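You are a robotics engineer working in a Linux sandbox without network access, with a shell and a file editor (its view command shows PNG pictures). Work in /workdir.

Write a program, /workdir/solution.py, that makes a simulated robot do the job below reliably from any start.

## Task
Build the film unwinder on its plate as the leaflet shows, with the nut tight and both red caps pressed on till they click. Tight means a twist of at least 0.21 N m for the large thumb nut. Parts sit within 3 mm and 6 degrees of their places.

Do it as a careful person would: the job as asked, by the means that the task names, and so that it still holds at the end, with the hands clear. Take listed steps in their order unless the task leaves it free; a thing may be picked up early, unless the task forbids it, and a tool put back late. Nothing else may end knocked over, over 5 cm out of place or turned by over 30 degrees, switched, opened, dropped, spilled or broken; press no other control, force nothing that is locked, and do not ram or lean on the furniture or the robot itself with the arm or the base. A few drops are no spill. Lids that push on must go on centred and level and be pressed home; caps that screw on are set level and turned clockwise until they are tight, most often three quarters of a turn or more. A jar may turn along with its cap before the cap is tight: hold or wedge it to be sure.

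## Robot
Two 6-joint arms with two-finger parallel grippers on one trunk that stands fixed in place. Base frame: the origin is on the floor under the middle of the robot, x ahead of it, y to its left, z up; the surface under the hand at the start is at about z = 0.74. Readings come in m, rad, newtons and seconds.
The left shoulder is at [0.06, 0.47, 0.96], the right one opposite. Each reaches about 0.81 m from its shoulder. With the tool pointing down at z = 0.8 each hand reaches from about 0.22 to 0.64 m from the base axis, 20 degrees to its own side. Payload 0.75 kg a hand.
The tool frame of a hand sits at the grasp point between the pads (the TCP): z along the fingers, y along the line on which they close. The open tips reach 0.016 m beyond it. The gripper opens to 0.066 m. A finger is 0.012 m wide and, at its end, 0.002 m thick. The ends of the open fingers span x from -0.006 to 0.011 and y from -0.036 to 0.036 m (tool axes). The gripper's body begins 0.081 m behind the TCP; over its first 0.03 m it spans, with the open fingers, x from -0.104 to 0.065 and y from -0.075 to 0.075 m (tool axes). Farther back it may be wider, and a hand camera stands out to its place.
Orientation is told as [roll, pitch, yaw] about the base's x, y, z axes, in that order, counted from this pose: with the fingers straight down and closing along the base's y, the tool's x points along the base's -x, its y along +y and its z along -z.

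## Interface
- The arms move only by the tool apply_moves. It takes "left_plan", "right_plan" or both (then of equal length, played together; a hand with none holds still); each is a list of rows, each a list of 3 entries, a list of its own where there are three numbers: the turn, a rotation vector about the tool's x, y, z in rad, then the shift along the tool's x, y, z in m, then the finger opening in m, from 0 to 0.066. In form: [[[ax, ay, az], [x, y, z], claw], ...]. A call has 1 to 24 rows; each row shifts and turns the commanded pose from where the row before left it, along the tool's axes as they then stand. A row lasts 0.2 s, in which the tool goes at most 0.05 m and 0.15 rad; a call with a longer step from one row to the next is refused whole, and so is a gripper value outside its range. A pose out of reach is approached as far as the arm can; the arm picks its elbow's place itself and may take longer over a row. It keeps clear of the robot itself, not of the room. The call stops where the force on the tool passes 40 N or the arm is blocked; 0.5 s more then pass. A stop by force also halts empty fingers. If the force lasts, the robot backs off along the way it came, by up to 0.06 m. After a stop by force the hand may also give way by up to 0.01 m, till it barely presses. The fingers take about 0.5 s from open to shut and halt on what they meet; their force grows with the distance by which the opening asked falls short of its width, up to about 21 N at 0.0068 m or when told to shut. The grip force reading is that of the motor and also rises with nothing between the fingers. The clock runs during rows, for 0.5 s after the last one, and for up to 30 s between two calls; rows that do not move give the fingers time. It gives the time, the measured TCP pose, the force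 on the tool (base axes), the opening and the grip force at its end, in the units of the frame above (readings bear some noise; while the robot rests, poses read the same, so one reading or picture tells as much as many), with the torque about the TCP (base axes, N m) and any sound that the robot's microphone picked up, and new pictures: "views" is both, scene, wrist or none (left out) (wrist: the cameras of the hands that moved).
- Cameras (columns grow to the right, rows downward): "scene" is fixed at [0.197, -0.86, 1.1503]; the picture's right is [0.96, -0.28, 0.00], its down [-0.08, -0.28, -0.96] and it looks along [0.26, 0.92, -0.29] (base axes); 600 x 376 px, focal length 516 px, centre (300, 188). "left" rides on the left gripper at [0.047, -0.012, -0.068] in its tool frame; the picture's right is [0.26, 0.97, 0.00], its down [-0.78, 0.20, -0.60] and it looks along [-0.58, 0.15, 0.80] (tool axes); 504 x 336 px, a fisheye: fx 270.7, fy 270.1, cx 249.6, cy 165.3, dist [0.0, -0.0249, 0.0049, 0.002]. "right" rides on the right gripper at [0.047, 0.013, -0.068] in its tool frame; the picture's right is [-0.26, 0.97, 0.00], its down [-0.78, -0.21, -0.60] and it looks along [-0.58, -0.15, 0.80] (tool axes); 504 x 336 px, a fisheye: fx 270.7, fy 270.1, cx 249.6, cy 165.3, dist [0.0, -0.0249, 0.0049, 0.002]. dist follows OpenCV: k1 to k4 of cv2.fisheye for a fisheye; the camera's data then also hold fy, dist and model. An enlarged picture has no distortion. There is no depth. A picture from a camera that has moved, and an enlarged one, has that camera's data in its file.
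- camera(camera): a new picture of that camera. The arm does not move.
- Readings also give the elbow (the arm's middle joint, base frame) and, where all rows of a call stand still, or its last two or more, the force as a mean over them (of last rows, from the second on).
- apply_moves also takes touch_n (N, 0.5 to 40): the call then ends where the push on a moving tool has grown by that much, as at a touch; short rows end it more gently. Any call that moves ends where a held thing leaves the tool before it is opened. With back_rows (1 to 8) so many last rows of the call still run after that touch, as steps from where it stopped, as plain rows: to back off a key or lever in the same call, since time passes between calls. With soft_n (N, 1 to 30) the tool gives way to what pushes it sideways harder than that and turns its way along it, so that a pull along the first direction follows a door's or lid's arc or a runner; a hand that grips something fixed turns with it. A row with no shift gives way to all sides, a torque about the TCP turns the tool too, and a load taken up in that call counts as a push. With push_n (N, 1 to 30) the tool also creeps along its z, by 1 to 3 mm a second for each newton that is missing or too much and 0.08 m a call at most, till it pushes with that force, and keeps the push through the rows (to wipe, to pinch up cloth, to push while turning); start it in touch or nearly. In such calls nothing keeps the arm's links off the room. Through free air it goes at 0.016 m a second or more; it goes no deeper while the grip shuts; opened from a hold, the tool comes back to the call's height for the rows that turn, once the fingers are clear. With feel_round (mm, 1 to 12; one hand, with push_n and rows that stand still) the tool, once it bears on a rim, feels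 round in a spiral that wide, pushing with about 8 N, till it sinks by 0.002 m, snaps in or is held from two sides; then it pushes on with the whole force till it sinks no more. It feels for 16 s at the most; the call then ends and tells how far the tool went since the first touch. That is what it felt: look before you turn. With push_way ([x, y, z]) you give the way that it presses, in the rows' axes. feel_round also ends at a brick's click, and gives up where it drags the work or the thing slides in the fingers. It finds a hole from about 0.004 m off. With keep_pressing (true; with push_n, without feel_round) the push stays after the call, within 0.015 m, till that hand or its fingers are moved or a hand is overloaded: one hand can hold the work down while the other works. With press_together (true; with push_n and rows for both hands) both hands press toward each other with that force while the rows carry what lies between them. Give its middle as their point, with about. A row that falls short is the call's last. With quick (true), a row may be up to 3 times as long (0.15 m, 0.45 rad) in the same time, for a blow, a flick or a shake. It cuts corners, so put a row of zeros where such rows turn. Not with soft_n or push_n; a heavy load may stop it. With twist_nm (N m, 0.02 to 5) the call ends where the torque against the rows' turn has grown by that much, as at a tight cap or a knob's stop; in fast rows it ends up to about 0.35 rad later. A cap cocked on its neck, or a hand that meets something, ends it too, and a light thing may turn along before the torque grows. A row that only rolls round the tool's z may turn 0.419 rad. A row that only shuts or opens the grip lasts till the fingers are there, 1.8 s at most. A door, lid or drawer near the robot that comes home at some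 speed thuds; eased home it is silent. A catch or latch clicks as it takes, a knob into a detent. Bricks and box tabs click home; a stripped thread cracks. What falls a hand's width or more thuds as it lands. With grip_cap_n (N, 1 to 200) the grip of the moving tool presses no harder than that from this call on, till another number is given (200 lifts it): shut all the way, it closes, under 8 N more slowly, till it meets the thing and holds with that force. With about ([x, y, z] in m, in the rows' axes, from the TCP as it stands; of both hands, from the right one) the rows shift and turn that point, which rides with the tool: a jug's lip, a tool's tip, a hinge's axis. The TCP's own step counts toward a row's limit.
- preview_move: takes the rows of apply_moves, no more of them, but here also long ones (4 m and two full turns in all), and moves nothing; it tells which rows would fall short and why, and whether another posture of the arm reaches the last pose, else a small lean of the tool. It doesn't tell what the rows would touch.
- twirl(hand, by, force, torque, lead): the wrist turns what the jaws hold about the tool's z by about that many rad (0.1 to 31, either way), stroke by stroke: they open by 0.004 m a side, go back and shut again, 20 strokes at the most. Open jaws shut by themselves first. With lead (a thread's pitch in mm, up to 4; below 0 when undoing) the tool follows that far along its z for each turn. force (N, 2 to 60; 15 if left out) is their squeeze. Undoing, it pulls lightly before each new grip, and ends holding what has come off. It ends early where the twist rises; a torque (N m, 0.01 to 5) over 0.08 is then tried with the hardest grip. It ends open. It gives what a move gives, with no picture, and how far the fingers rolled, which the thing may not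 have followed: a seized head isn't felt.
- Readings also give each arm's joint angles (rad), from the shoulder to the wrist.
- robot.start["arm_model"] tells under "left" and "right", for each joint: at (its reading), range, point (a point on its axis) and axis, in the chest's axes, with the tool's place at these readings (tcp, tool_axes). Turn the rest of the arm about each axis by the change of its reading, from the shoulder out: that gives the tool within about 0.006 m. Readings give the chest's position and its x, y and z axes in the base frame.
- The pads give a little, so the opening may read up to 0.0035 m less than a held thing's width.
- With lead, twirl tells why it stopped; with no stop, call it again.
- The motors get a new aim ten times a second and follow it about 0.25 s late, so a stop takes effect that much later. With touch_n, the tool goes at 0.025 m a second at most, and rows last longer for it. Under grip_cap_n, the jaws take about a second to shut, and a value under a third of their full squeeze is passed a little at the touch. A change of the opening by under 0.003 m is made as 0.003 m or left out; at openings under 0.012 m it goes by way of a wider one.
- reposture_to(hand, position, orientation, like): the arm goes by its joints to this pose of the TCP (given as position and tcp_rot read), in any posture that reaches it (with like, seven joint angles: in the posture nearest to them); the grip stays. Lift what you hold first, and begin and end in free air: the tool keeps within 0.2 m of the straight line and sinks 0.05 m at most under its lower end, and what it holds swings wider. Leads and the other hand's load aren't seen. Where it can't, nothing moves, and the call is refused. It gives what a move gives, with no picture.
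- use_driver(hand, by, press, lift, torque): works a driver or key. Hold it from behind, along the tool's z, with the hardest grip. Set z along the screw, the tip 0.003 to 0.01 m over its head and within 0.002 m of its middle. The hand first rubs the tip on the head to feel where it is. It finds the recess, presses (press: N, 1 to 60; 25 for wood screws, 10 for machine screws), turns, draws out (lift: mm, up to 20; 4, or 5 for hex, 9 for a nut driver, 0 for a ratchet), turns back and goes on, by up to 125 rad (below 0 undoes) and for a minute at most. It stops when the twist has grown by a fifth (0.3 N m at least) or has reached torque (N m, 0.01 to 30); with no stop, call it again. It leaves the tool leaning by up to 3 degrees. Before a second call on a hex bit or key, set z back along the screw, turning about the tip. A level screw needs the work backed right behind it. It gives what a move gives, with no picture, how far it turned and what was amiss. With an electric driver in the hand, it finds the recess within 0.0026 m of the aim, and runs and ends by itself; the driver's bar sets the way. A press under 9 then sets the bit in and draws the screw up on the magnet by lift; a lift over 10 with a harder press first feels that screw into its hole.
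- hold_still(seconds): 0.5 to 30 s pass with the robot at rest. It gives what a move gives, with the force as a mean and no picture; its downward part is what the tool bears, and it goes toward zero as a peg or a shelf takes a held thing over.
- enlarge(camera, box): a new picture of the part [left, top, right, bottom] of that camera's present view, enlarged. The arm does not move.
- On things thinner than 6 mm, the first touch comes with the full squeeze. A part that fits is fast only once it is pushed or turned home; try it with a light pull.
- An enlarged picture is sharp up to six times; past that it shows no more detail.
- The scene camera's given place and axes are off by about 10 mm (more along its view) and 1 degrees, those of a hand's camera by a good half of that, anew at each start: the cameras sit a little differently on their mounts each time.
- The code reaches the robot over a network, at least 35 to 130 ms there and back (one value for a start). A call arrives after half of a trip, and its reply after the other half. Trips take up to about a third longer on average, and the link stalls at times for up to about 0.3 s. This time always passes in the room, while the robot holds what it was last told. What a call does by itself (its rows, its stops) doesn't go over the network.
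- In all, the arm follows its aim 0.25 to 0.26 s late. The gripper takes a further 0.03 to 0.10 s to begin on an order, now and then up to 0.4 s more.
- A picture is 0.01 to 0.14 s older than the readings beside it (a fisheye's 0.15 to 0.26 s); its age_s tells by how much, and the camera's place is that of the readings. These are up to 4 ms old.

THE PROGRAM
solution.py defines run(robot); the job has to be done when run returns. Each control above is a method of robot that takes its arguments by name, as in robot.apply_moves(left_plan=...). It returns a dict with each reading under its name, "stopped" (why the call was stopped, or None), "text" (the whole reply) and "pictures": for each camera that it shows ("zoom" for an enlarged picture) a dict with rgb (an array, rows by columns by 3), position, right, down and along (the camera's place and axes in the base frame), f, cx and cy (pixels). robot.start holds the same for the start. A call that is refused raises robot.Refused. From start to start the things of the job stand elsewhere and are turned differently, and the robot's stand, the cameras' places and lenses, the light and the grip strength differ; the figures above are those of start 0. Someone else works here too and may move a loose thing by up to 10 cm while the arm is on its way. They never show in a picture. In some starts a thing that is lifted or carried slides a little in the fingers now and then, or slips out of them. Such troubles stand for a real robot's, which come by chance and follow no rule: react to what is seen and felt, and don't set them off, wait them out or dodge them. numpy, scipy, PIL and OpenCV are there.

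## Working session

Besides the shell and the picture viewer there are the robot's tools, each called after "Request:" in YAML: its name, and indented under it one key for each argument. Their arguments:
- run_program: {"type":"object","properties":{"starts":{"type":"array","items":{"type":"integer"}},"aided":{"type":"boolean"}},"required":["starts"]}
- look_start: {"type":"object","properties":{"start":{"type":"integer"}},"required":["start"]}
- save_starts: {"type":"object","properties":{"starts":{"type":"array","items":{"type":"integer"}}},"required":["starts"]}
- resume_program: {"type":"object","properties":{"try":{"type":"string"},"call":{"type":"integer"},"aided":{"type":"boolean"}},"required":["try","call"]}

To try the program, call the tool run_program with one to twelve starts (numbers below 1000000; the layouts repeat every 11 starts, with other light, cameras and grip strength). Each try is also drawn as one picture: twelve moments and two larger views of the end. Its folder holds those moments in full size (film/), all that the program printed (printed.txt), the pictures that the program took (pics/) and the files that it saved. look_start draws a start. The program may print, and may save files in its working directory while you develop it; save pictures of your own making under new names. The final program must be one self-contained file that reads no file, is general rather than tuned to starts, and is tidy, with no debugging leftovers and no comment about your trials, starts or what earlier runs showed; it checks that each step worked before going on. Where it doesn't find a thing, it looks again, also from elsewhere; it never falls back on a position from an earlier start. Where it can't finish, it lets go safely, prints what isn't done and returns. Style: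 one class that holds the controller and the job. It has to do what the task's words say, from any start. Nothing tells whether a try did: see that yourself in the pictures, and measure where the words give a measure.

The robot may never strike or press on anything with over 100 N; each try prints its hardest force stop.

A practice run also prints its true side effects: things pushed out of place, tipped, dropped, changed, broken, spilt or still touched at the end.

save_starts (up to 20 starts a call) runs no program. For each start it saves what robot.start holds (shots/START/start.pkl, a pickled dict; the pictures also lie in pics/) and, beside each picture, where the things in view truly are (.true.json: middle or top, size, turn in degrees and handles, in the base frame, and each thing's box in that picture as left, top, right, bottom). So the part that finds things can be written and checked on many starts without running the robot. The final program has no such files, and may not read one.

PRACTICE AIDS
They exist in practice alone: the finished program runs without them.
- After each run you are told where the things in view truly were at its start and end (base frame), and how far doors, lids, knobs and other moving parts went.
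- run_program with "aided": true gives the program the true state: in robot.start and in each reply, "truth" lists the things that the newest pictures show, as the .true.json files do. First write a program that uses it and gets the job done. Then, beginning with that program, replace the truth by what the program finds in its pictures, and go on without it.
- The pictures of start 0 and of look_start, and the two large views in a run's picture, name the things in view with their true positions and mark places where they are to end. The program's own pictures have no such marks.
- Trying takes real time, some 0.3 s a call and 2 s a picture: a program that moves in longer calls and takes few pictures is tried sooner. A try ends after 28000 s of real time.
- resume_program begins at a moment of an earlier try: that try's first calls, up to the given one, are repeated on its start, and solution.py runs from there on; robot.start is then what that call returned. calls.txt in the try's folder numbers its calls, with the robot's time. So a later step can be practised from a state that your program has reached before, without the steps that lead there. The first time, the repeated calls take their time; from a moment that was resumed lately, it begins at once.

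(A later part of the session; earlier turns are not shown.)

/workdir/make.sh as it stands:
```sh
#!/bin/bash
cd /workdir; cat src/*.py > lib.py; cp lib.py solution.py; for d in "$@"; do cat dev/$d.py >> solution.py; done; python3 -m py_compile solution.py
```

Request:
run_program:
  starts: [95001,95002,95003,95004,95005,95006,95007,95008,95009,95010,95011,95012]

```text
start 95001: the program ran to its end; ended at 777 s after 696 calls; force stops 0; side effects: none; picture: runs/045_start95001/film.png
truly, at the start (base frame, m): brake washer middle [0.537, 0.033, 0.744], turned -77.0 degrees; roll hub middle [0.281, -0.255, 0.756], turned 80.0 degrees; guard film roll middle [0.323, 0.079, 0.755], turned -94.0 degrees; clamp disc middle [0.278, -0.118, 0.747], turned -156.0 degrees; black guide roller middle [0.321, -0.008, 0.762], turned 78.0 degrees; white guide roller middle [0.484, -0.299, 0.762], turned 29.0 degrees; large thumb nut middle [0.583, -0.062, 0.747], turned -56.0 degrees; red end cap middle [0.394, -0.083, 0.747], turned 139.0 degrees; red end cap middle [0.409, -0.269, 0.747], turned -51.0 degrees; yellow lead middle [0.326, 0.179, 0.743]; yellow plug middle [0.451, 0.157, 0.746], turned 90.0 degrees; yellow plug middle [0.451, 0.201, 0.746], turned 90.0 degrees; blue lead middle [0.326, 0.267, 0.743]; blue plug middle [0.451, 0.245, 0.746], turned 90.0 degrees; blue plug middle [0.451, 0.289, 0.746], turned 90.0 degrees; red tape gun middle [0.409, -0.421, 0.769], turned 10.0 degrees
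truly, at the end (base frame, m): brake washer middle [0.481, -0.07, 0.752], turned -87.0 degrees; roll hub middle [0.479, -0.07, 0.772], turned 79.0 degrees; guard film roll middle [0.48, -0.07, 0.774], turned -103.0 degrees; clamp disc middle [0.479, -0.07, 0.796], turned 180.0 degrees; black guide roller middle [0.447, -0.167, 0.77], turned 50.0 degrees; white guide roller middle [0.514, -0.167, 0.77], turned 89.0 degrees; large thumb nut middle [0.48, -0.07, 0.81], turned -44.0 degrees; red end cap middle [0.513, -0.167, 0.801], turned 148.0 degrees; red end cap middle [0.447, -0.167, 0.801], turned -50.0 degrees; red lead middle [0.326, 0.355, 0.743]; blue lead middle [0.326, 0.267, 0.743]; red tape gun middle [0.409, -0.421, 0.769], turned 10.0 degrees; yellow lead middle [0.326, 0.179, 0.743]; red plug middle [0.451, 0.333, 0.746], turned 90.0 degrees; red plug middle [0.451, 0.377, 0.746], turned 90.0 degrees; blue plug middle [0.451, 0.289, 0.746], turned 90.0 degrees
truly, parts that move: brown carton left bottom flap turns from 90 (shut) to 0 (open) degrees: 0 at the start, 0 to 0 on the way, 0 at the end; brown carton left wall turns from 90 (shut) to 0 (open) degrees: 2 at the start, 2 to 2 on the way, 2 at the end; brown carton left top flap turns from 90 (shut) to 0 (open) degrees: 0 at the start, 0 to 0 on the way, 0 at the end; brown carton front top flap turns from 90 (shut) to 0 (open) degrees: 0 at the start, 0 to 0 on the way, 0 at the end
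The film unwinder is built.

start 95002: the program ran to its end; ended at 782 s after 691 calls; force stops 0; side effects: none; picture: runs/045_start95002/film.png
truly, at the start (base frame, m): brake washer middle [0.445, -0.154, 0.744], turned -165.0 degrees; roll hub middle [0.335, -0.287, 0.756], turned 96.0 degrees; guard film roll middle [0.314, 0.02, 0.755], turned -119.0 degrees; clamp disc middle [0.333, -0.137, 0.747], turned 108.0 degrees; black guide roller middle [0.562, 0.002, 0.762], turned 99.0 degrees; white guide roller middle [0.442, -0.335, 0.762], turned 60.0 degrees; large thumb nut middle [0.649, -0.236, 0.747], turned 131.0 degrees; red end cap middle [0.434, -0.232, 0.747], turned -77.0 degrees; red end cap middle [0.62, -0.18, 0.747], turned 100.0 degrees; yellow lead middle [0.376, 0.129, 0.743]; blue lead middle [0.376, 0.217, 0.743]; yellow plug middle [0.501, 0.107, 0.746], turned 90.0 degrees; yellow plug middle [0.501, 0.151, 0.746], turned 90.0 degrees; blue plug middle [0.501, 0.195, 0.746], turned 90.0 degrees; red tape gun middle [0.459, -0.471, 0.769], turned 10.0 degrees; blue plug middle [0.501, 0.239, 0.746], turned 90.0 degrees
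truly, at the end (base frame, m): brake washer middle [0.529, -0.12, 0.752], turned 172.0 degrees; roll hub middle [0.529, -0.12, 0.772], turned 97.0 degrees; guard film roll middle [0.529, -0.119, 0.774], turned -161.0 degrees; clamp disc middle [0.531, -0.12, 0.796], turned 90.0 degrees; black guide roller middle [0.497, -0.216, 0.77], turned 151.0 degrees; white guide roller middle [0.563, -0.216, 0.77], turned 69.0 degrees; large thumb nut middle [0.53, -0.12, 0.81], turned 158.0 degrees; red end cap middle [0.563, -0.217, 0.801], turned -86.0 degrees; red end cap middle [0.497, -0.217, 0.801], turned 126.0 degrees; red lead middle [0.376, 0.305, 0.743]; blue lead middle [0.376, 0.217, 0.743]; red tape gun middle [0.459, -0.471, 0.769], turned 10.0 degrees; red plug middle [0.501, 0.283, 0.746], turned 90.0 degrees; yellow lead middle [0.376, 0.129, 0.743]; blue plug middle [0.501, 0.239, 0.746], turned 90.0 degrees; blue plug middle [0.501, 0.195, 0.746], turned 90.0 degrees
truly, parts that move: brown carton left bottom flap turns from 90 (shut) to 0 (open) degrees: 0 at the start, 0 to 0 on the way, 0 at the end; brown carton left wall turns from 90 (shut) to 0 (open) degrees: 2 at the start, 2 to 2 on the way, 2 at the end; brown carton left top flap turns from 90 (shut) to 0 (open) degrees: 0 at the start, 0 to 0 on the way, 0 at the end
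Mishap: the brake washer is not where it was seen.
The film unwinder is built.

start 95003: the program ran to its end; ended at 845 s after 756 calls; force stops 0; side effects: none; picture: runs/045_start95003/film.png
truly, at the start (base frame, m): brake washer middle [0.555, 0.226, 0.744], turned 171.0 degrees; roll hub middle [0.322, -0.11, 0.756], turned 178.0 degrees; guard film roll middle [0.339, 0.222, 0.755], turned -103.0 degrees; clamp disc middle [0.365, 0.028, 0.747], turned -82.0 degrees; black guide roller middle [0.464, 0.167, 0.762], turned -61.0 degrees; white guide roller middle [0.563, -0.122, 0.762], turned 123.0 degrees; large thumb nut middle [0.624, 0.106, 0.747], turned -106.0 degrees; red end cap middle [0.404, -0.065, 0.747], turned -33.0 degrees; red end cap middle [0.479, -0.116, 0.747], turned -99.0 degrees; yellow lead middle [0.376, 0.329, 0.743]; yellow plug middle [0.501, 0.307, 0.746], turned 90.0 degrees; yellow plug middle [0.501, 0.351, 0.746], turned 90.0 degrees; blue lead middle [0.376, 0.417, 0.743]; red tape gun middle [0.459, -0.271, 0.769], turned 10.0 degrees; blue plug middle [0.501, 0.395, 0.746], turned 90.0 degrees; blue plug middle [0.501, 0.439, 0.746], turned 90.0 degrees
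truly, at the end (base frame, m): brake washer middle [0.53, 0.08, 0.752], turned 153.0 degrees; roll hub middle [0.53, 0.08, 0.772], turned -155.0 degrees; guard film roll middle [0.529, 0.08, 0.774], turned -53.0 degrees; clamp disc middle [0.53, 0.08, 0.796], turned -73.0 degrees; black guide roller middle [0.497, -0.017, 0.77], turned -129.0 degrees; white guide roller middle [0.564, -0.017, 0.77], turned 176.0 degrees; large thumb nut middle [0.53, 0.08, 0.81], turned -34.0 degrees; red end cap middle [0.563, -0.017, 0.801], turned 20.0 degrees; red end cap middle [0.497, -0.017, 0.801], turned -49.0 degrees; brown carton left bottom flap middle [0.33, -0.435, 0.748], turned to 0.0 degrees (shut 90.0, open 0.0); yellow lead middle [0.376, 0.329, 0.743]; brown carton front bottom flap middle [0.326, -0.465, 0.742], turned to 0.0 degrees (shut 90.0, open 0.0); blue lead middle [0.376, 0.417, 0.743]; brown carton left wall middle [0.405, -0.435, 0.748], turned to 2.0 degrees (shut 90.0, open 0.0); brown carton middle [0.405, -0.465, 0.742], turned -90.0 degrees; red lead middle [0.376, 0.505, 0.743]
truly, parts that move: brown carton left bottom flap turns from 90 (shut) to 0 (open) degrees: 0 at the start, 0 to 0 on the way, 0 at the end; brown carton left wall turns from 90 (shut) to 0 (open) degrees: 2 at the start, 2 to 2 on the way, 2 at the end; brown carton front bottom flap turns from 90 (shut) to 0 (open) degrees: 0 at the start, 0 to 0 on the way, 0 at the end; brown carton left top flap turns from 90 (shut) to 0 (open) degrees: 0 at the start, 0 to 0 on the way, 0 at the end; brown carton back bottom flap turns from 90 (shut) to 0 (open) degrees: 0 at the start, 0 to 0 on the way, 0 at the end
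The film unwinder is built.

start 95004: the program ran to its end; ended at 835 s after 749 calls; force stops 0; side effects: none; picture: runs/045_start95004/film.png
truly, at the start (base frame, m): brake washer middle [0.44, -0.259, 0.744], turned -57.0 degrees; roll hub middle [0.333, -0.249, 0.756], turned 10.0 degrees; guard film roll middle [0.315, 0.035, 0.755], turned -89.0 degrees; clamp disc middle [0.279, -0.119, 0.747], turned -4.0 degrees; black guide roller middle [0.578, -0.254, 0.762], turned -31.0 degrees; white guide roller middle [0.52, 0.03, 0.762], turned -19.0 degrees; large thumb nut middle [0.614, -0.179, 0.747], turned 96.0 degrees; red end cap middle [0.603, 0.061, 0.747], turned -168.0 degrees; red end cap middle [0.597, -0.089, 0.747], turned 30.0 degrees; red tape gun middle [0.409, -0.421, 0.769], turned 10.0 degrees; yellow lead middle [0.326, 0.179, 0.743]; yellow plug middle [0.451, 0.157, 0.746], turned 90.0 degrees; yellow plug middle [0.451, 0.201, 0.746], turned 90.0 degrees; blue lead middle [0.326, 0.267, 0.743]; brown carton left top flap middle [0.43, -0.585, 0.748], turned to 0.0 degrees (shut 90.0, open 0.0); brown carton left wall middle [0.355, -0.585, 0.748], turned to 2.0 degrees (shut 90.0, open 0.0)
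truly, at the end (base frame, m): brake washer middle [0.48, -0.07, 0.752], turned -39.0 degrees; roll hub middle [0.48, -0.07, 0.772], turned 19.0 degrees; guard film roll middle [0.48, -0.07, 0.774], turned -113.0 degrees; clamp disc middle [0.481, -0.07, 0.796], turned -22.0 degrees; black guide roller middle [0.447, -0.167, 0.77], turned -22.0 degrees; white guide roller middle [0.514, -0.167, 0.77], turned -73.0 degrees; red end cap middle [0.447, -0.167, 0.801], turned 131.0 degrees; red end cap middle [0.513, -0.167, 0.801], turned -6.0 degrees; red lead middle [0.326, 0.355, 0.743]; blue lead middle [0.326, 0.267, 0.743]; red tape gun middle [0.409, -0.421, 0.769], turned 10.0 degrees; yellow lead middle [0.326, 0.179, 0.743]; red plug middle [0.451, 0.377, 0.746], turned 90.0 degrees; white plug middle [0.451, 0.421, 0.746], turned 90.0 degrees; blue plug middle [0.451, 0.245, 0.746], turned 90.0 degrees; brown carton left bottom flap middle [0.28, -0.585, 0.748], turned to 0.0 degrees (shut 90.0, open 0.0)
truly, parts that move: brown carton left top flap turns from 90 (shut) to 0 (open) degrees: 0 at the start, 0 to 0 on the way, 0 at the end; brown carton left wall turns from 90 (shut) to 0 (open) degrees: 2 at the start, 2 to 2 on the way, 2 at the end; brown carton left bottom flap turns from 90 (shut) to 0 (open) degrees: 0 at the start, 0 to 0 on the way, 0 at the end; brown carton front bottom flap turns from 90 (shut) to 0 (open) degrees: 0 at the start, 0 to 0 on the way, 0 at the end
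Mishap: the thumb nut is not held.
The film unwinder is built.

start 95005: the program ran to its end; ended at 857 s after 748 calls; force stops 0; side effects: none; picture: runs/045_start95005/film.png
truly, at the start (base frame, m): brake washer middle [0.424, 0.032, 0.744], turned -34.0 degrees; roll hub middle [0.324, -0.214, 0.756], turned -90.0 degrees; guard film roll middle [0.327, 0.106, 0.755], turned -92.0 degrees; clamp disc middle [0.361, -0.072, 0.747], turned 7.0 degrees; black guide roller middle [0.486, 0.09, 0.762], turned 97.0 degrees; white guide roller middle [0.473, -0.221, 0.762], turned 107.0 degrees; large thumb nut middle [0.52, 0.16, 0.747], turned 76.0 degrees; red end cap middle [0.437, 0.128, 0.747], turned 168.0 degrees; red end cap middle [0.554, -0.215, 0.747], turned 167.0 degrees; yellow lead middle [0.376, 0.229, 0.743]; blue lead middle [0.376, 0.317, 0.743]; red tape gun middle [0.459, -0.371, 0.769], turned 10.0 degrees; yellow plug middle [0.501, 0.207, 0.746], turned 90.0 degrees; yellow plug middle [0.501, 0.251, 0.746], turned 90.0 degrees; blue plug middle [0.501, 0.295, 0.746], turned 90.0 degrees; red lead middle [0.376, 0.405, 0.743]
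truly, at the end (base frame, m): brake washer middle [0.53, -0.02, 0.752], turned -42.0 degrees; roll hub middle [0.53, -0.02, 0.772], turned -13.0 degrees; guard film roll middle [0.531, -0.02, 0.774], turned -109.0 degrees; clamp disc middle [0.53, -0.02, 0.796], turned -62.0 degrees; black guide roller middle [0.498, -0.117, 0.77], turned 15.0 degrees; white guide roller middle [0.563, -0.116, 0.77], turned 141.0 degrees; large thumb nut middle [0.53, -0.02, 0.81], turned 13.0 degrees; red end cap middle [0.563, -0.117, 0.801], turned -167.0 degrees; red end cap middle [0.497, -0.117, 0.801], turned 173.0 degrees; blue lead middle [0.376, 0.317, 0.743]; red lead middle [0.376, 0.405, 0.743]; yellow lead middle [0.376, 0.229, 0.743]; red tape gun middle [0.459, -0.371, 0.769], turned 10.0 degrees; brown carton left bottom flap middle [0.33, -0.535, 0.748], turned to 0.0 degrees (shut 90.0, open 0.0); brown carton front bottom flap middle [0.326, -0.565, 0.742], turned to 0.0 degrees (shut 90.0, open 0.0); brown carton left wall middle [0.405, -0.535, 0.748], turned to 2.0 degrees (shut 90.0, open 0.0)
truly, parts that move: brown carton left bottom flap turns from 90 (shut) to 0 (open) degrees: 0 at the start, 0 to 0 on the way, 0 at the end; brown carton front bottom flap turns from 90 (shut) to 0 (open) degrees: 0 at the start, 0 to 0 on the way, 0 at the end; brown carton left wall turns from 90 (shut) to 0 (open) degrees: 2 at the start, 2 to 2 on the way, 2 at the end; brown carton left top flap turns from 90 (shut) to 0 (open) degrees: 0 at the start, 0 to 0 on the way, 0 at the end
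The film unwinder is built.

start 95006: the program ran to its end; ended at 792 s after 710 calls; force stops 1, the hardest at 40 N; side effects: none; picture: runs/045_start95006/film.png
truly, at the start (base frame, m): brake washer middle [0.648, -0.139, 0.744], turned 5.0 degrees; roll hub middle [0.372, -0.259, 0.756], turned -97.0 degrees; guard film roll middle [0.306, 0.059, 0.755], turned 111.0 degrees; clamp disc middle [0.41, -0.114, 0.747], turned -60.0 degrees; black guide roller middle [0.505, -0.245, 0.762], turned -79.0 degrees; white guide roller middle [0.272, -0.209, 0.762], turned -142.0 degrees; large thumb nut middle [0.469, 0.017, 0.747], turned -141.0 degrees; red end cap middle [0.421, 0.08, 0.747], turned 132.0 degrees; red end cap middle [0.319, -0.09, 0.747], turned -132.0 degrees; yellow lead middle [0.376, 0.179, 0.743]; red tape gun middle [0.459, -0.421, 0.769], turned 10.0 degrees; yellow plug middle [0.501, 0.157, 0.746], turned 90.0 degrees; yellow plug middle [0.501, 0.201, 0.746], turned 90.0 degrees; blue lead middle [0.376, 0.267, 0.743]; blue plug middle [0.501, 0.245, 0.746], turned 90.0 degrees; blue plug middle [0.501, 0.289, 0.746], turned 90.0 degrees
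truly, at the end (base frame, m): roll hub middle [0.53, -0.07, 0.772], turned -11.0 degrees; guard film roll middle [0.529, -0.07, 0.774], turned 78.0 degrees; clamp disc middle [0.529, -0.07, 0.796], turned -56.0 degrees; black guide roller middle [0.497, -0.167, 0.77], turned -71.0 degrees; white guide roller middle [0.563, -0.167, 0.77], turned -160.0 degrees; large thumb nut middle [0.53, -0.07, 0.81], turned -131.0 degrees; red end cap middle [0.563, -0.167, 0.801], turned 106.0 degrees; red end cap middle [0.497, -0.167, 0.801], turned -150.0 degrees; red lead middle [0.376, 0.355, 0.743]; blue lead middle [0.376, 0.267, 0.743]; red tape gun middle [0.459, -0.421, 0.769], turned 10.0 degrees; yellow lead middle [0.376, 0.179, 0.743]; brown carton left bottom flap middle [0.33, -0.585, 0.748], turned to 0.0 degrees (shut 90.0, open 0.0); red plug middle [0.501, 0.377, 0.746], turned 90.0 degrees; white plug middle [0.501, 0.421, 0.746], turned 90.0 degrees; blue plug middle [0.501, 0.245, 0.746], turned 90.0 degrees
truly, parts that move: brown carton left bottom flap turns from 90 (shut) to 0 (open) degrees: 0 at the start, 0 to 0 on the way, 0 at the end; brown carton left wall turns from 90 (shut) to 0 (open) degrees: 2 at the start, 2 to 2 on the way, 2 at the end; brown carton left top flap turns from 90 (shut) to 0 (open) degrees: 0 at the start, 0 to 0 on the way, 0 at the end
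Mishap: the right arm stopped: stopped in row 1 (right hand): the force on the tool passed its limit at 40 N (the readings are from after the stop); the commanded pose is now the measured one.
The film unwinder is built.

start 95007: the program ran to its end; ended at 865 s after 724 calls; force stops 0; side effects: none; picture: runs/045_start95007/film.png
truly, at the start (base frame, m): brake washer middle [0.625, -0.157, 0.744], turned 161.0 degrees; roll hub middle [0.28, -0.224, 0.756], turned -105.0 degrees; guard film roll middle [0.322, 0.089, 0.755], turned -88.0 degrees; clamp disc middle [0.248, -0.064, 0.747], turned -46.0 degrees; black guide roller middle [0.474, -0.236, 0.762], turned -136.0 degrees; white guide roller middle [0.625, -0.224, 0.762], turned -103.0 degrees; large thumb nut middle [0.367, -0.096, 0.747], turned 87.0 degrees; red end cap middle [0.524, -0.284, 0.747], turned -118.0 degrees; red end cap middle [0.606, -0.048, 0.747], turned -148.0 degrees; yellow lead middle [0.326, 0.179, 0.743]; yellow plug middle [0.451, 0.157, 0.746], turned 90.0 degrees; red tape gun middle [0.409, -0.421, 0.769], turned 10.0 degrees; yellow plug middle [0.451, 0.201, 0.746], turned 90.0 degrees; blue lead middle [0.326, 0.267, 0.743]; red lead middle [0.326, 0.355, 0.743]; black box middle [0.54, -0.57, 0.757], turned -93.0 degrees
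truly, at the end (base frame, m): roll hub middle [0.481, -0.07, 0.772], turned -115.0 degrees; guard film roll middle [0.482, -0.071, 0.774], turned -94.0 degrees; clamp disc middle [0.48, -0.07, 0.796], turned -63.0 degrees; black guide roller middle [0.447, -0.167, 0.77], turned -128.0 degrees; white guide roller middle [0.514, -0.167, 0.77], turned -96.0 degrees; large thumb nut middle [0.48, -0.07, 0.81], turned 79.0 degrees; red end cap middle [0.447, -0.167, 0.801], turned -100.0 degrees; red end cap middle [0.513, -0.167, 0.801], turned -113.0 degrees; red lead middle [0.326, 0.355, 0.743]; blue lead middle [0.326, 0.267, 0.743]; red tape gun middle [0.409, -0.421, 0.769], turned 10.0 degrees; yellow lead middle [0.326, 0.179, 0.743]; red plug middle [0.451, 0.377, 0.746], turned 90.0 degrees; white plug middle [0.451, 0.421, 0.746], turned 90.0 degrees; brown carton left bottom flap middle [0.28, -0.585, 0.748], turned to 0.0 degrees (shut 90.0, open 0.0); yellow plug middle [0.451, 0.201, 0.746], turned 90.0 degrees
truly, parts that move: brown carton left bottom flap turns from 90 (shut) to 0 (open) degrees: 0 at the start, 0 to 0 on the way, 0 at the end; brown carton left wall turns from 90 (shut) to 0 (open) degrees: 2 at the start, 2 to 2 on the way, 2 at the end; brown carton left top flap turns from 90 (shut) to 0 (open) degrees: 0 at the start, 0 to 0 on the way, 0 at the end
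The film unwinder is built.

start 95008: the program ran to its end; ended at 791 s after 685 calls; force stops 0; side effects: none; picture: runs/045_start95008/film.png
truly, at the start (base frame, m): brake washer middle [0.605, 0.219, 0.744], turned 96.0 degrees; roll hub middle [0.314, -0.094, 0.756], turned -85.0 degrees; guard film roll middle [0.386, 0.209, 0.755], turned 17.0 degrees; clamp disc middle [0.326, 0.041, 0.747], turned 85.0 degrees; black guide roller middle [0.515, -0.081, 0.762], turned -125.0 degrees; white guide roller middle [0.587, -0.134, 0.762], turned 42.0 degrees; large thumb nut middle [0.412, 0.06, 0.747], turned -45.0 degrees; red end cap middle [0.63, 0.087, 0.747], turned -104.0 degrees; red end cap middle [0.441, -0.051, 0.747], turned -60.0 degrees; yellow lead middle [0.376, 0.329, 0.743]; yellow plug middle [0.501, 0.307, 0.746], turned 90.0 degrees; yellow plug middle [0.501, 0.351, 0.746], turned 90.0 degrees; blue lead middle [0.376, 0.417, 0.743]; red tape gun middle [0.459, -0.271, 0.769], turned 10.0 degrees; blue plug middle [0.501, 0.395, 0.746], turned 90.0 degrees
truly, at the end (base frame, m): brake washer middle [0.531, 0.08, 0.752], turned 35.0 degrees; roll hub middle [0.53, 0.079, 0.772], turned -59.0 degrees; guard film roll middle [0.531, 0.079, 0.774], turned 51.0 degrees; clamp disc middle [0.53, 0.08, 0.796], turned 102.0 degrees; black guide roller middle [0.497, -0.017, 0.77], turned -124.0 degrees; white guide roller middle [0.564, -0.017, 0.77], turned 102.0 degrees; large thumb nut middle [0.53, 0.08, 0.81], turned -26.0 degrees; red end cap middle [0.497, -0.017, 0.801], turned -39.0 degrees; red end cap middle [0.563, -0.017, 0.801], turned -8.0 degrees; brown carton left bottom flap middle [0.33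, -0.435, 0.748], turned to 0.0 degrees (shut 90.0, open 0.0); yellow lead middle [0.376, 0.329, 0.743]; brown carton front bottom flap middle [0.326, -0.465, 0.742], turned to 0.0 degrees (shut 90.0, open 0.0); blue lead middle [0.376, 0.417, 0.743]; brown carton left wall middle [0.405, -0.435, 0.748], turned to 2.0 degrees (shut 90.0, open 0.0); brown carton middle [0.405, -0.465, 0.742], turned -90.0 degrees; red lead middle [0.376, 0.505, 0.743]
truly, parts that move: brown carton left bottom flap turns from 90 (shut) to 0 (open) degrees: 0 at the start, 0 to 0 on the way, 0 at the end; brown carton left wall turns from 90 (shut) to 0 (open) degrees: 2 at the start, 2 to 2 on the way, 2 at the end; brown carton front bottom flap turns from 90 (shut) to 0 (open) degrees: 0 at the start, 0 to 0 on the way, 0 at the end; brown carton left top flap turns from 90 (shut) to 0 (open) degrees: 0 at the start, 0 to 0 on the way, 0 at the end; brown carton back bottom flap turns from 90 (shut) to 0 (open) degrees: 0 at the start, 0 to 0 on the way, 0 at the end
The film unwinder is built.

start 95009: the program ran to its end; ended at 873 s after 735 calls; force stops 0; side effects: none; picture: runs/045_start95009/film.png
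truly, at the start (base frame, m): brake washer middle [0.302, -0.053, 0.744], turned 84.0 degrees; roll hub middle [0.318, -0.261, 0.756], turned -88.0 degrees; guard film roll middle [0.334, 0.071, 0.755], turned -61.0 degrees; clamp disc middle [0.507, 0.069, 0.747], turned -151.0 degrees; black guide roller middle [0.345, -0.154, 0.762], turned -97.0 degrees; white guide roller middle [0.369, -0.096, 0.762], turned -70.0 degrees; large thumb nut middle [0.514, -0.272, 0.747], turned 14.0 degrees; red end cap middle [0.617, -0.184, 0.747], turned 154.0 degrees; red end cap middle [0.587, -0.117, 0.747], turned 85.0 degrees; yellow lead middle [0.326, 0.179, 0.743]; yellow plug middle [0.451, 0.157, 0.746], turned 90.0 degrees; yellow plug middle [0.451, 0.201, 0.746], turned 90.0 degrees; blue lead middle [0.326, 0.267, 0.743]; blue plug middle [0.451, 0.245, 0.746], turned 90.0 degrees; red tape gun middle [0.409, -0.421, 0.769], turned 10.0 degrees; blue plug middle [0.451, 0.289, 0.746], turned 90.0 degrees
truly, at the end (base frame, m): brake washer middle [0.48, -0.069, 0.752], turned 65.0 degrees; roll hub middle [0.48, -0.069, 0.772], turned -80.0 degrees; guard film roll middle [0.48, -0.07, 0.774], turned -81.0 degrees; clamp disc middle [0.48, -0.07, 0.796], turned 148.0 degrees; black guide roller middle [0.448, -0.167, 0.77], turned -114.0 degrees; white guide roller middle [0.513, -0.166, 0.77], turned -87.0 degrees; large thumb nut middle [0.48, -0.07, 0.81], turned 36.0 degrees; red end cap middle [0.513, -0.167, 0.801], turned 179.0 degrees; red end cap middle [0.447, -0.167, 0.801], turned 83.0 degrees; red lead middle [0.326, 0.355, 0.743]; blue lead middle [0.326, 0.267, 0.743]; red tape gun middle [0.409, -0.421, 0.769], turned 10.0 degrees;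 yellow lead middle [0.326, 0.179, 0.743]; red plug middle [0.451, 0.333, 0.746], turned 90.0 degrees; red plug middle [0.451, 0.377, 0.746], turned 90.0 degrees; blue plug middle [0.451, 0.289, 0.746], turned 90.0 degrees
truly, parts that move: brown carton left bottom flap turns from 90 (shut) to 0 (open) degrees: 0 at the start, 0 to 0 on the way, 0 at the end; brown carton left wall turns from 90 (shut) to 0 (open) degrees: 2 at the start, 2 to 2 on the way, 2 at the end
Mishap: the right arm stopped: stopped in row 4 (right hand): the held thing left the tool; the commanded pose is now the measured one.
The film unwinder is built.

start 95010: the program ran to its end; ended at 900 s after 774 calls; force stops 0; side effects: none; picture: runs/045_start95010/film.png
truly, at the start (base frame, m): brake washer middle [0.608, -0.058, 0.744], turned 115.0 degrees; roll hub middle [0.324, -0.2, 0.756], turned -88.0 degrees; guard film roll middle [0.321, 0.085, 0.755], turned -180.0 degrees; clamp disc middle [0.291, -0.048, 0.747], turned 150.0 degrees; black guide roller middle [0.466, -0.212, 0.762], turned -1.0 degrees; white guide roller middle [0.605, -0.289, 0.762], turned 0.0 degrees; large thumb nut middle [0.592, -0.167, 0.747], turned -163.0 degrees; red end cap middle [0.551, 0.15, 0.747], turned 108.0 degrees; red end cap middle [0.507, 0.142, 0.747], turned 76.0 degrees; yellow lead middle [0.326, 0.229, 0.743]; yellow plug middle [0.451, 0.207, 0.746], turned 90.0 degrees; yellow plug middle [0.451, 0.251, 0.746], turned 90.0 degrees; blue lead middle [0.326, 0.317, 0.743]; blue plug middle [0.451, 0.295, 0.746], turned 90.0 degrees; red tape gun middle [0.409, -0.371, 0.769], turned 10.0 degrees; blue plug middle [0.451, 0.339, 0.746], turned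 90.0 degrees
truly, at the end (base frame, m): roll hub middle [0.48, -0.02, 0.772], turned -154.0 degrees; guard film roll middle [0.481, -0.02, 0.774], turned 163.0 degrees; clamp disc middle [0.48, -0.02, 0.796], turned 132.0 degrees; black guide roller middle [0.447, -0.117, 0.77], turned 7.0 degrees; white guide roller middle [0.513, -0.117, 0.77], turned 23.0 degrees; large thumb nut middle [0.48, -0.02, 0.81], turned -164.0 degrees; red end cap middle [0.447, -0.117, 0.801], turned 20.0 degrees; red end cap middle [0.513, -0.117, 0.801], turned -10.0 degrees; blue lead middle [0.326, 0.317, 0.743]; red lead middle [0.326, 0.405, 0.743]; red tape gun middle [0.409, -0.371, 0.769], turned 10.0 degrees; yellow lead middle [0.326, 0.229, 0.743]; brown carton left bottom flap middle [0.28, -0.535, 0.748], turned to 0.0 degrees (shut 90.0, open 0.0); blue plug middle [0.451, 0.339, 0.746], turned 90.0 degrees; red plug middle [0.451, 0.383, 0.746], turned 90.0 degrees; blue plug middle [0.451, 0.295, 0.746], turned 90.0 degrees
truly, parts that move: brown carton left bottom flap turns from 90 (shut) to 0 (open) degrees: 0 at the start, 0 to 0 on the way, 0 at the end; brown carton left wall turns from 90 (shut) to 0 (open) degrees: 2 at the start, 2 to 2 on the way, 2 at the end; brown carton left top flap turns from 90 (shut) to 0 (open) degrees: 0 at the start, 0 to 0 on the way, 0 at the end; brown carton front bottom flap turns from 90 (shut) to 0 (open) degrees: 0 at the start, 0 to 0 on the way, 0 at the end
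The film unwinder is built.

start 95011: the program ran to its end; ended at 836 s after 715 calls; force stops 0; side effects: none; picture: runs/045_start95011/film.png
truly, at the start (base frame, m): brake washer middle [0.214, -0.134, 0.744], turned -169.0 degrees; roll hub middle [0.311, -0.288, 0.756], turned -145.0 degrees; guard film roll middle [0.315, 0.017, 0.755], turned -127.0 degrees; clamp disc middle [0.318, -0.136, 0.747], turned -34.0 degrees; black guide roller middle [0.594, -0.138, 0.762], turned 55.0 degrees; white guide roller middle [0.431, -0.008, 0.762], turned -2.0 degrees; large thumb nut middle [0.601, -0.224, 0.747], turned -117.0 degrees; red end cap middle [0.556, -0.323, 0.747], turned -91.0 degrees; red end cap middle [0.595, -0.346, 0.747], turned 45.0 degrees; yellow lead middle [0.326, 0.129, 0.743]; yellow plug middle [0.451, 0.107, 0.746], turned 90.0 degrees; yellow plug middle [0.451, 0.151, 0.746], turned 90.0 degrees; blue plug middle [0.451, 0.195, 0.746], turned 90.0 degrees; blue lead middle [0.326, 0.217, 0.743]; blue plug middle [0.451, 0.239, 0.746], turned 90.0 degrees; red plug middle [0.451, 0.283, 0.746], turned 90.0 degrees
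truly, at the end (base frame, m): brake washer middle [0.48, -0.12, 0.752], turned -45.0 degrees; roll hub middle [0.481, -0.12, 0.772], turned -136.0 degrees; guard film roll middle [0.481, -0.119, 0.774], turned -152.0 degrees; clamp disc middle [0.48, -0.119, 0.796], turned -42.0 degrees; black guide roller middle [0.447, -0.216, 0.77], turned 106.0 degrees; white guide roller middle [0.513, -0.216, 0.77], turned -28.0 degrees; large thumb nut middle [0.48, -0.12, 0.81], turned -70.0 degrees; red end cap middle [0.513, -0.217, 0.801], turned -17.0 degrees; red end cap middle [0.447, -0.217, 0.801], turned 105.0 degrees; red lead middle [0.326, 0.305, 0.743]; blue lead middle [0.326, 0.217, 0.743]; red tape gun middle [0.409, -0.471, 0.769], turned 10.0 degrees; white plug middle [0.451, 0.371, 0.746], turned 90.0 degrees; red plug middle [0.451, 0.327, 0.746], turned 90.0 degrees; red plug middle [0.451, 0.283, 0.746], turned 90.0 degrees; blue plug middle [0.451, 0.239, 0.746], turned 90.0 degrees
Mishap: the right arm stopped: stopped in row 4 (right hand): the held thing left the tool; the commanded pose is now the measured one.
The film unwinder is built.

start 95012: the program ran to its end; ended at 778 s after 683 calls; force stops 0; side effects: none; picture: runs/045_start95012/film.png
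truly, at the start (base frame, m): brake washer middle [0.537, 0.033, 0.744], turned -77.0 degrees; roll hub middle [0.281, -0.255, 0.756], turned 80.0 degrees; guard film roll middle [0.323, 0.079, 0.755], turned -94.0 degrees; clamp disc middle [0.278, -0.118, 0.747], turned -156.0 degrees; black guide roller middle [0.321, -0.008, 0.762], turned 78.0 degrees; white guide roller middle [0.484, -0.299, 0.762], turned 29.0 degrees; large thumb nut middle [0.583, -0.062, 0.747], turned -56.0 degrees; red end cap middle [0.394, -0.083, 0.747], turned 139.0 degrees; red end cap middle [0.409, -0.269, 0.747], turned -51.0 degrees; yellow lead middle [0.326, 0.179, 0.743]; red tape gun middle [0.409, -0.421, 0.769], turned 10.0 degrees; yellow plug middle [0.451, 0.157, 0.746], turned 90.0 degrees; blue lead middle [0.326, 0.267, 0.743]; yellow plug middle [0.451, 0.201, 0.746], turned 90.0 degrees; blue plug middle [0.451, 0.245, 0.746], turned 90.0 degrees; blue plug middle [0.451, 0.289, 0.746], turned 90.0 degrees
truly, at the end (base frame, m): brake washer middle [0.481, -0.07, 0.752], turned -86.0 degrees; roll hub middle [0.48, -0.07, 0.772], turned 74.0 degrees; guard film roll middle [0.48, -0.07, 0.774], turned -120.0 degrees; clamp disc middle [0.479, -0.07, 0.796], turned 172.0 degrees; black guide roller middle [0.447, -0.167, 0.77], turned 50.0 degrees; white guide roller middle [0.513, -0.167, 0.77], turned 73.0 degrees; large thumb nut middle [0.48, -0.07, 0.81], turned -31.0 degrees; red end cap middle [0.513, -0.167, 0.801], turned 149.0 degrees; red end cap middle [0.447, -0.167, 0.801], turned -44.0 degrees; red lead middle [0.326, 0.355, 0.743]; blue lead middle [0.326, 0.267, 0.743]; red tape gun middle [0.409, -0.421, 0.769], turned 10.0 degrees;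 yellow lead middle [0.326, 0.179, 0.743]; red plug middle [0.451, 0.333, 0.746], turned 90.0 degrees; red plug middle [0.451, 0.377, 0.746], turned 90.0 degrees; blue plug middle [0.451, 0.289, 0.746], turned 90.0 degrees
truly, parts that move: brown carton left bottom flap turns from 90 (shut) to 0 (open) degrees: 0 at the start, 0 to 0 on the way, 0 at the end; brown carton left wall turns from 90 (shut) to 0 (open) degrees: 2 at the start, 2 to 2 on the way, 2 at the end; brown carton left top flap turns from 90 (shut) to 0 (open) degrees: 0 at the start, 0 to 0 on the way, 0 at the end
The film unwinder is built.
```

View /workdir/runs/045_start95004/film.png

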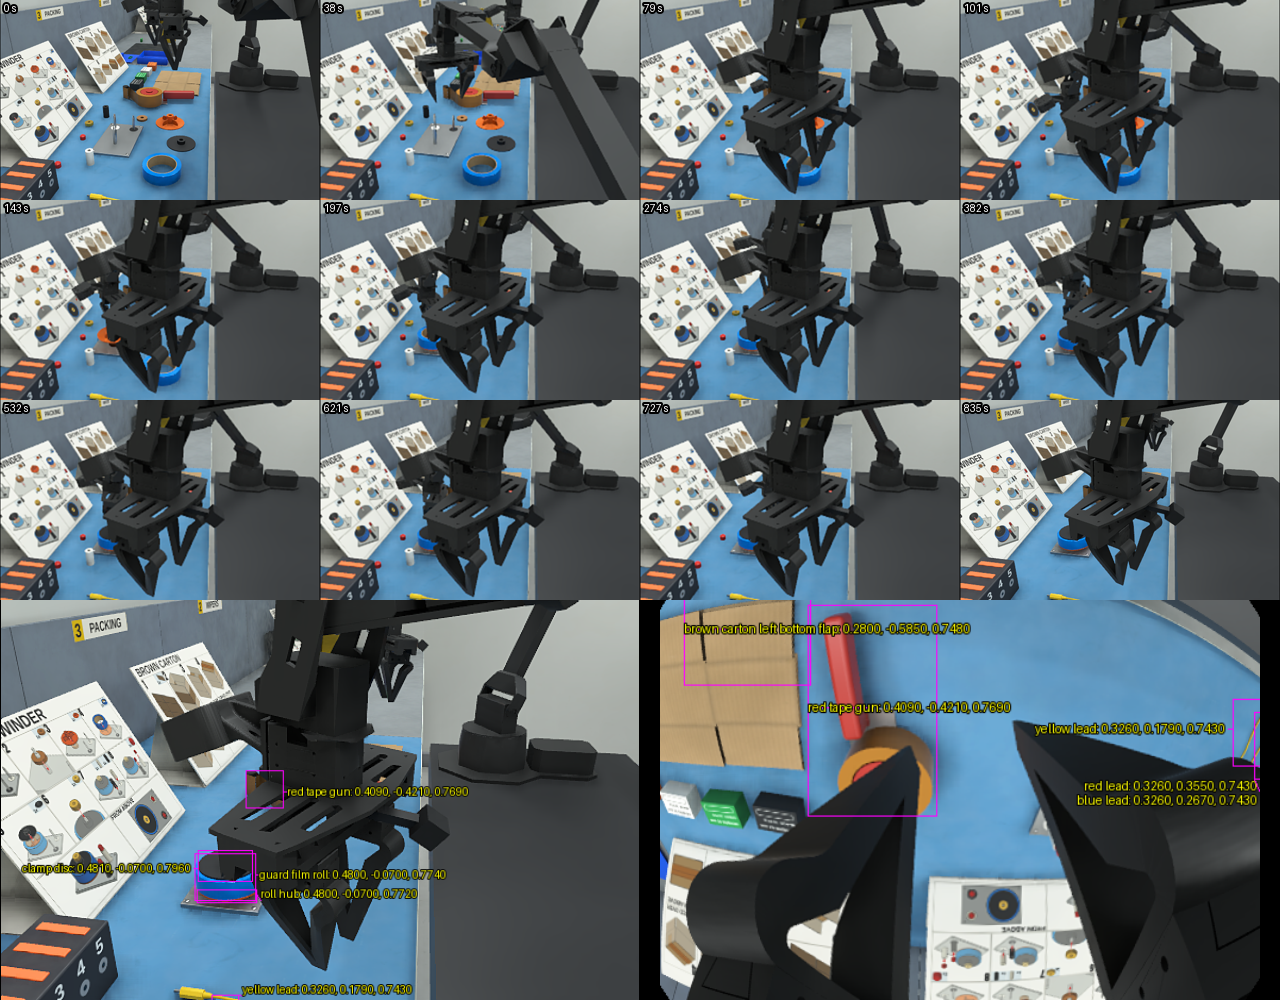

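```bash
cd /workdir; cmp solution.py bak/final_044.py && echo same; ls runs/045_start95004/film; ls runs/045_start95004/pics | grep png | sort -n | tr '\n' ' '; echo; grep -n reposture runs/045_start95006/calls.txt; grep -n reposture runs/045_start95009/calls.txt runs/045_start95011/calls.txt; ls runs/045_start95006/pics | grep png | sort -n | head -40 | tr '\n' ' '
```

```text
same
00_0s.png
01_38s.png
02_79s.png
03_101s.png
04_143s.png
05_197s.png
06_274s.png
07_382s.png
08_532s.png
09_621s.png
10_727s.png
11_835s.png
000_left.png 000_right.png 000_scene.png 003_zoom.png 006_zoom.png 010_zoom.png 013_zoom.png 018_zoom.png 021_zoom.png 025_zoom.png 028_zoom.png 032_zoom.png 035_zoom.png 042_zoom.png 045_zoom.png 049_zoom.png 052_zoom.png 056_zoom.png 063_zoom.png 068_zoom.png 085_zoom.png 087_zoom.png 121_zoom.png 126_zoom.png 131_zoom.png 149_zoom.png 151_zoom.png 177_zoom.png 181_zoom.png 186_zoom.png 206_zoom.png 208_zoom.png 240_zoom.png 244_zoom.png 249_zoom.png 265_zoom.png 267_zoom.png 290_zoom.png 295_zoom.png 299_zoom.png 314_zoom.png 316_zoom.png 319_zoom.png 321_zoom.png 325_zoom.png 327_zoom.png 330_zoom.png 333_zoom.png 336_zoom.png 339_zoom.png 344_zoom.png 348_zoom.png 364_zoom.png 366_zoom.png 391_zoom.png 395_zoom.png 399_zoom.png 424_zoom.png 434_zoom.png 444_zoom.png 455_zoom.png 465_zoom.png 478_zoom.png 489_zoom.png 499_zoom.png 512_zoom.png 522_zoom.png 553_zoom.png 579_zoom.png 584_zoom.png 601_zoom.png 603_zoom.png 633_zoom.png 637_zoom.png 641_zoom.png 658_zoom.png 660_zoom.png 693_zoom.png 697_zoom.png 701_zoom.png 715_zoom.png 717_zoom.png 739_zoom.png 744_zoom.png 749_zoom.png 766_zoom.png 768_zoom.png 800_zoom.png 
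318:318 301.0 s reposture_to
runs/045_start95009/calls.txt:177:177 189.3 s reposture_to
runs/045_start95011/calls.txt:176:176 186.3 s reposture_to
000_left.png 000_right.png 000_scene.png 003_zoom.png 006_zoom.png 010_zoom.png 013_zoom.png 018_zoom.png 021_zoom.png 025_zoom.png 028_zoom.png 032_zoom.png 035_zoom.png 042_zoom.png 045_zoom.png 049_zoom.png 052_zoom.png 056_zoom.png 063_zoom.png 067_zoom.png 083_zoom.png 085_zoom.png 124_zoom.png 129_zoom.png 133_zoom.png 148_zoom.png 150_zoom.png 185_zoom.png 190_zoom.png 194_zoom.png 214_zoom.png 216_zoom.png 247_zoom.png 251_zoom.png 256_zoom.png 272_zoom.png 274_zoom.png 302_zoom.png 306_zoom.png 311_zoom.png 
```

```bash
cd /workdir; ls runs/045_start95006/pics | grep png | sort -n | sed -n '38,52p' | tr '\n' ' '; echo; sed -n '296,322p' runs/045_start95006/calls.txt | tr '\n' ';'; echo; for s in 95009 95011; do ls runs/045_start$s/pics | grep png | sort -n | sed -n '24,38p' | tr '\n' ' '; echo; done
cat > dev/grid.py <<'E'
import sys, cv2, numpy as np
ims = []
for a in sys.argv[2:]:
    run, n = a.split(':'); im = cv2.imread(f'/workdir/runs/{run}/pics/{int(n):03d}_zoom.png'); s = 380 / max(im.shape[:2])
    im = cv2.resize(im, None, fx=s, fy=s, interpolation=cv2.INTER_AREA); o = np.zeros((380, 380, 3), np.uint8); o[:im.shape[0], :im.shape[1]] = im[:380, :380]
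    cv2.putText(o, run[-5:] + ':' + n, (5, 18), 0, .6, (0, 255, 255), 2); ims.append(o)
while len(ims) % 4: ims.append(np.zeros_like(ims[0]))
cv2.imwrite(sys.argv[1], np.vstack([np.hstack(ims[i:i + 4]) for i in range(0, len(ims), 4)]))
E
R=045_start95004; python3 dev/grid.py v/a.png $R:316 $R:344 $R:424 $R:553 $R:601 $R:658 $R:715 $R:766
```

```text
302_zoom.png 306_zoom.png 311_zoom.png 328_zoom.png 330_zoom.png 357_zoom.png 361_zoom.png 376_zoom.png 385_zoom.png 395_zoom.png 402_zoom.png 410_zoom.png 418_zoom.png 426_zoom.png 434_zoom.png 
296 282.1 s enlarge;297 282.9 s apply_moves;298 283.7 s apply_moves;299 284.5 s apply_moves;300 285.2 s apply_moves;301 286.0 s apply_moves;302 286.8 s apply_moves;303 288.1 s apply_moves;304 288.9 s apply_moves;305 289.7 s apply_moves;306 290.5 s apply_moves;307 291.3 s apply_moves;308 292.1 s apply_moves;309 292.9 s apply_moves;310 293.6 s apply_moves;311 294.4 s apply_moves;312 295.2 s apply_moves;313 296.0 s apply_moves;314 296.8 s apply_moves;315 297.8 s apply_moves;316 298.9 s apply_moves;317 299.9 s apply_moves;318 301.0 s reposture_to;319 304.6 s apply_moves;320 305.7 s hold_still;321 305.8 s enlarge;322 306.8 s apply_moves;
127_zoom.png 132_zoom.png 148_zoom.png 150_zoom.png 178_zoom.png 182_zoom.png 186_zoom.png 207_zoom.png 210_zoom.png 213_zoom.png 215_zoom.png 218_zoom.png 221_zoom.png 224_zoom.png 227_zoom.png 
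131_zoom.png 135_zoom.png 150_zoom.png 152_zoom.png 180_zoom.png 184_zoom.png 188_zoom.png 206_zoom.png 208_zoom.png 211_zoom.png 213_zoom.png 217_zoom.png 219_zoom.png 222_zoom.png 226_zoom.png 
```

View /workdir/v/a.png

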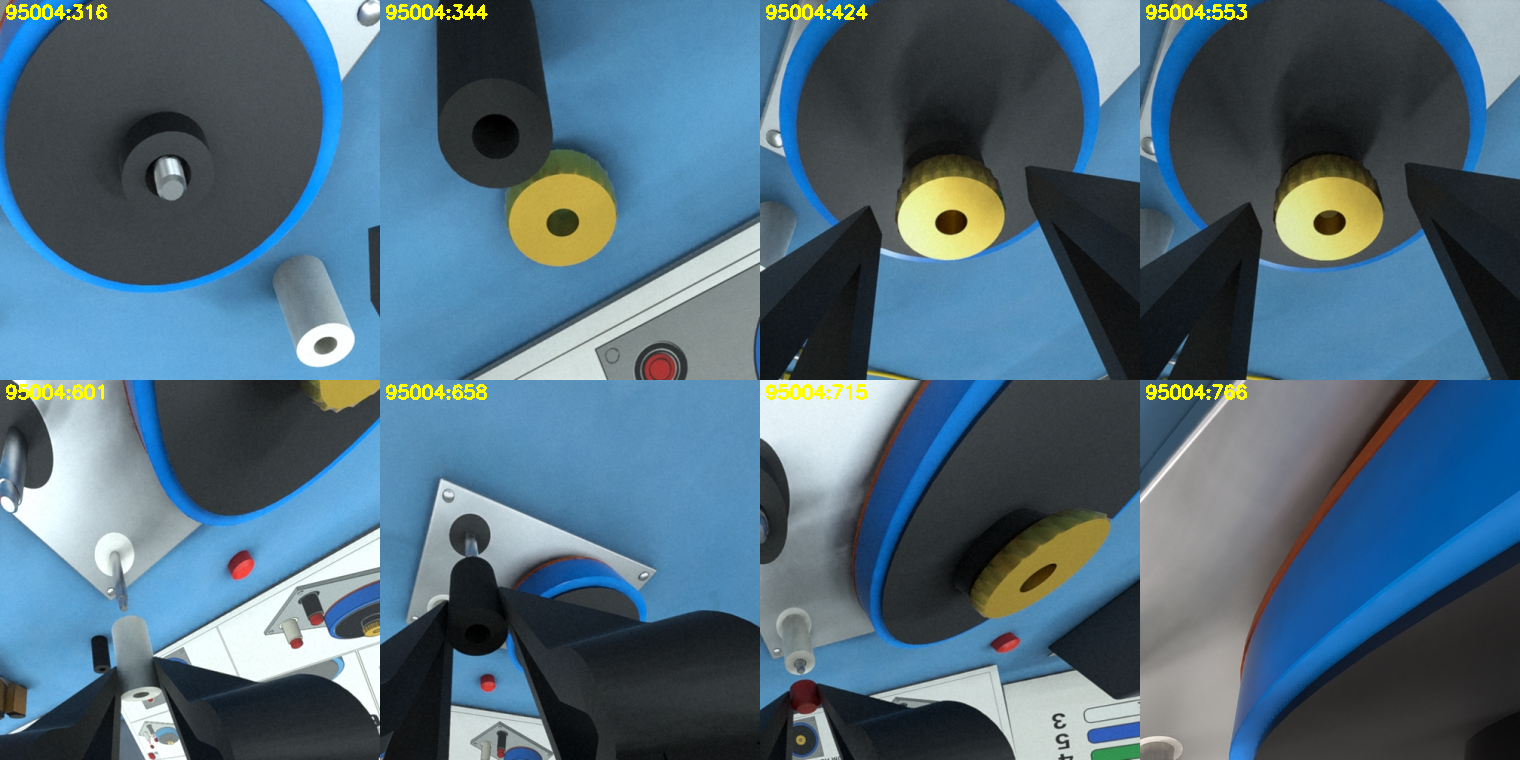

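```bash
cd /workdir; ./make.sh log
```

```text
(no output)
```

Request:
run_program:
  starts: [95006]

```text
start 95006: the program ran to its end; ended at 784 s after 700 calls; force stops 0; side effects: none; picture: runs/046_start95006/film.png
truly, at the start (base frame, m): brake washer middle [0.648, -0.139, 0.744], turned 5.0 degrees; roll hub middle [0.372, -0.259, 0.756], turned -97.0 degrees; guard film roll middle [0.306, 0.059, 0.755], turned 111.0 degrees; clamp disc middle [0.41, -0.114, 0.747], turned -60.0 degrees; black guide roller middle [0.505, -0.245, 0.762], turned -79.0 degrees; white guide roller middle [0.272, -0.209, 0.762], turned -142.0 degrees; large thumb nut middle [0.469, 0.017, 0.747], turned -141.0 degrees; red end cap middle [0.421, 0.08, 0.747], turned 132.0 degrees; red end cap middle [0.319, -0.09, 0.747], turned -132.0 degrees; yellow lead middle [0.376, 0.179, 0.743]; red tape gun middle [0.459, -0.421, 0.769], turned 10.0 degrees; yellow plug middle [0.501, 0.157, 0.746], turned 90.0 degrees; yellow plug middle [0.501, 0.201, 0.746], turned 90.0 degrees; blue lead middle [0.376, 0.267, 0.743]; blue plug middle [0.501, 0.245, 0.746], turned 90.0 degrees; blue plug middle [0.501, 0.289, 0.746], turned 90.0 degrees
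truly, at the end (base frame, m): roll hub middle [0.53, -0.07, 0.772], turned -12.0 degrees; guard film roll middle [0.53, -0.07, 0.774], turned 78.0 degrees; clamp disc middle [0.53, -0.069, 0.796], turned -60.0 degrees; black guide roller middle [0.497, -0.167, 0.77], turned -71.0 degrees; white guide roller middle [0.563, -0.167, 0.77], turned -160.0 degrees; large thumb nut middle [0.53, -0.07, 0.81], turned -140.0 degrees; red end cap middle [0.497, -0.167, 0.801], turned 64.0 degrees; red end cap middle [0.563, -0.167, 0.801], turned -148.0 degrees; red lead middle [0.376, 0.355, 0.743]; blue lead middle [0.376, 0.267, 0.743]; red tape gun middle [0.459, -0.421, 0.769], turned 10.0 degrees; yellow lead middle [0.376, 0.179, 0.743]; red plug middle [0.501, 0.377, 0.746], turned 90.0 degrees; brown carton left bottom flap middle [0.33, -0.585, 0.748], turned to 0.0 degrees (shut 90.0, open 0.0); white plug middle [0.501, 0.421, 0.746], turned 90.0 degrees; blue plug middle [0.501, 0.245, 0.746], turned 90.0 degrees
truly, parts that move: brown carton left bottom flap turns from 90 (shut) to 0 (open) degrees: 0 at the start, 0 to 0 on the way, 0 at the end; brown carton left wall turns from 90 (shut) to 0 (open) degrees: 2 at the start, 2 to 2 on the way, 2 at the end; brown carton left top flap turns from 90 (shut) to 0 (open) degrees: 0 at the start, 0 to 0 on the way, 0 at the end
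697 The film unwinder is built.
```

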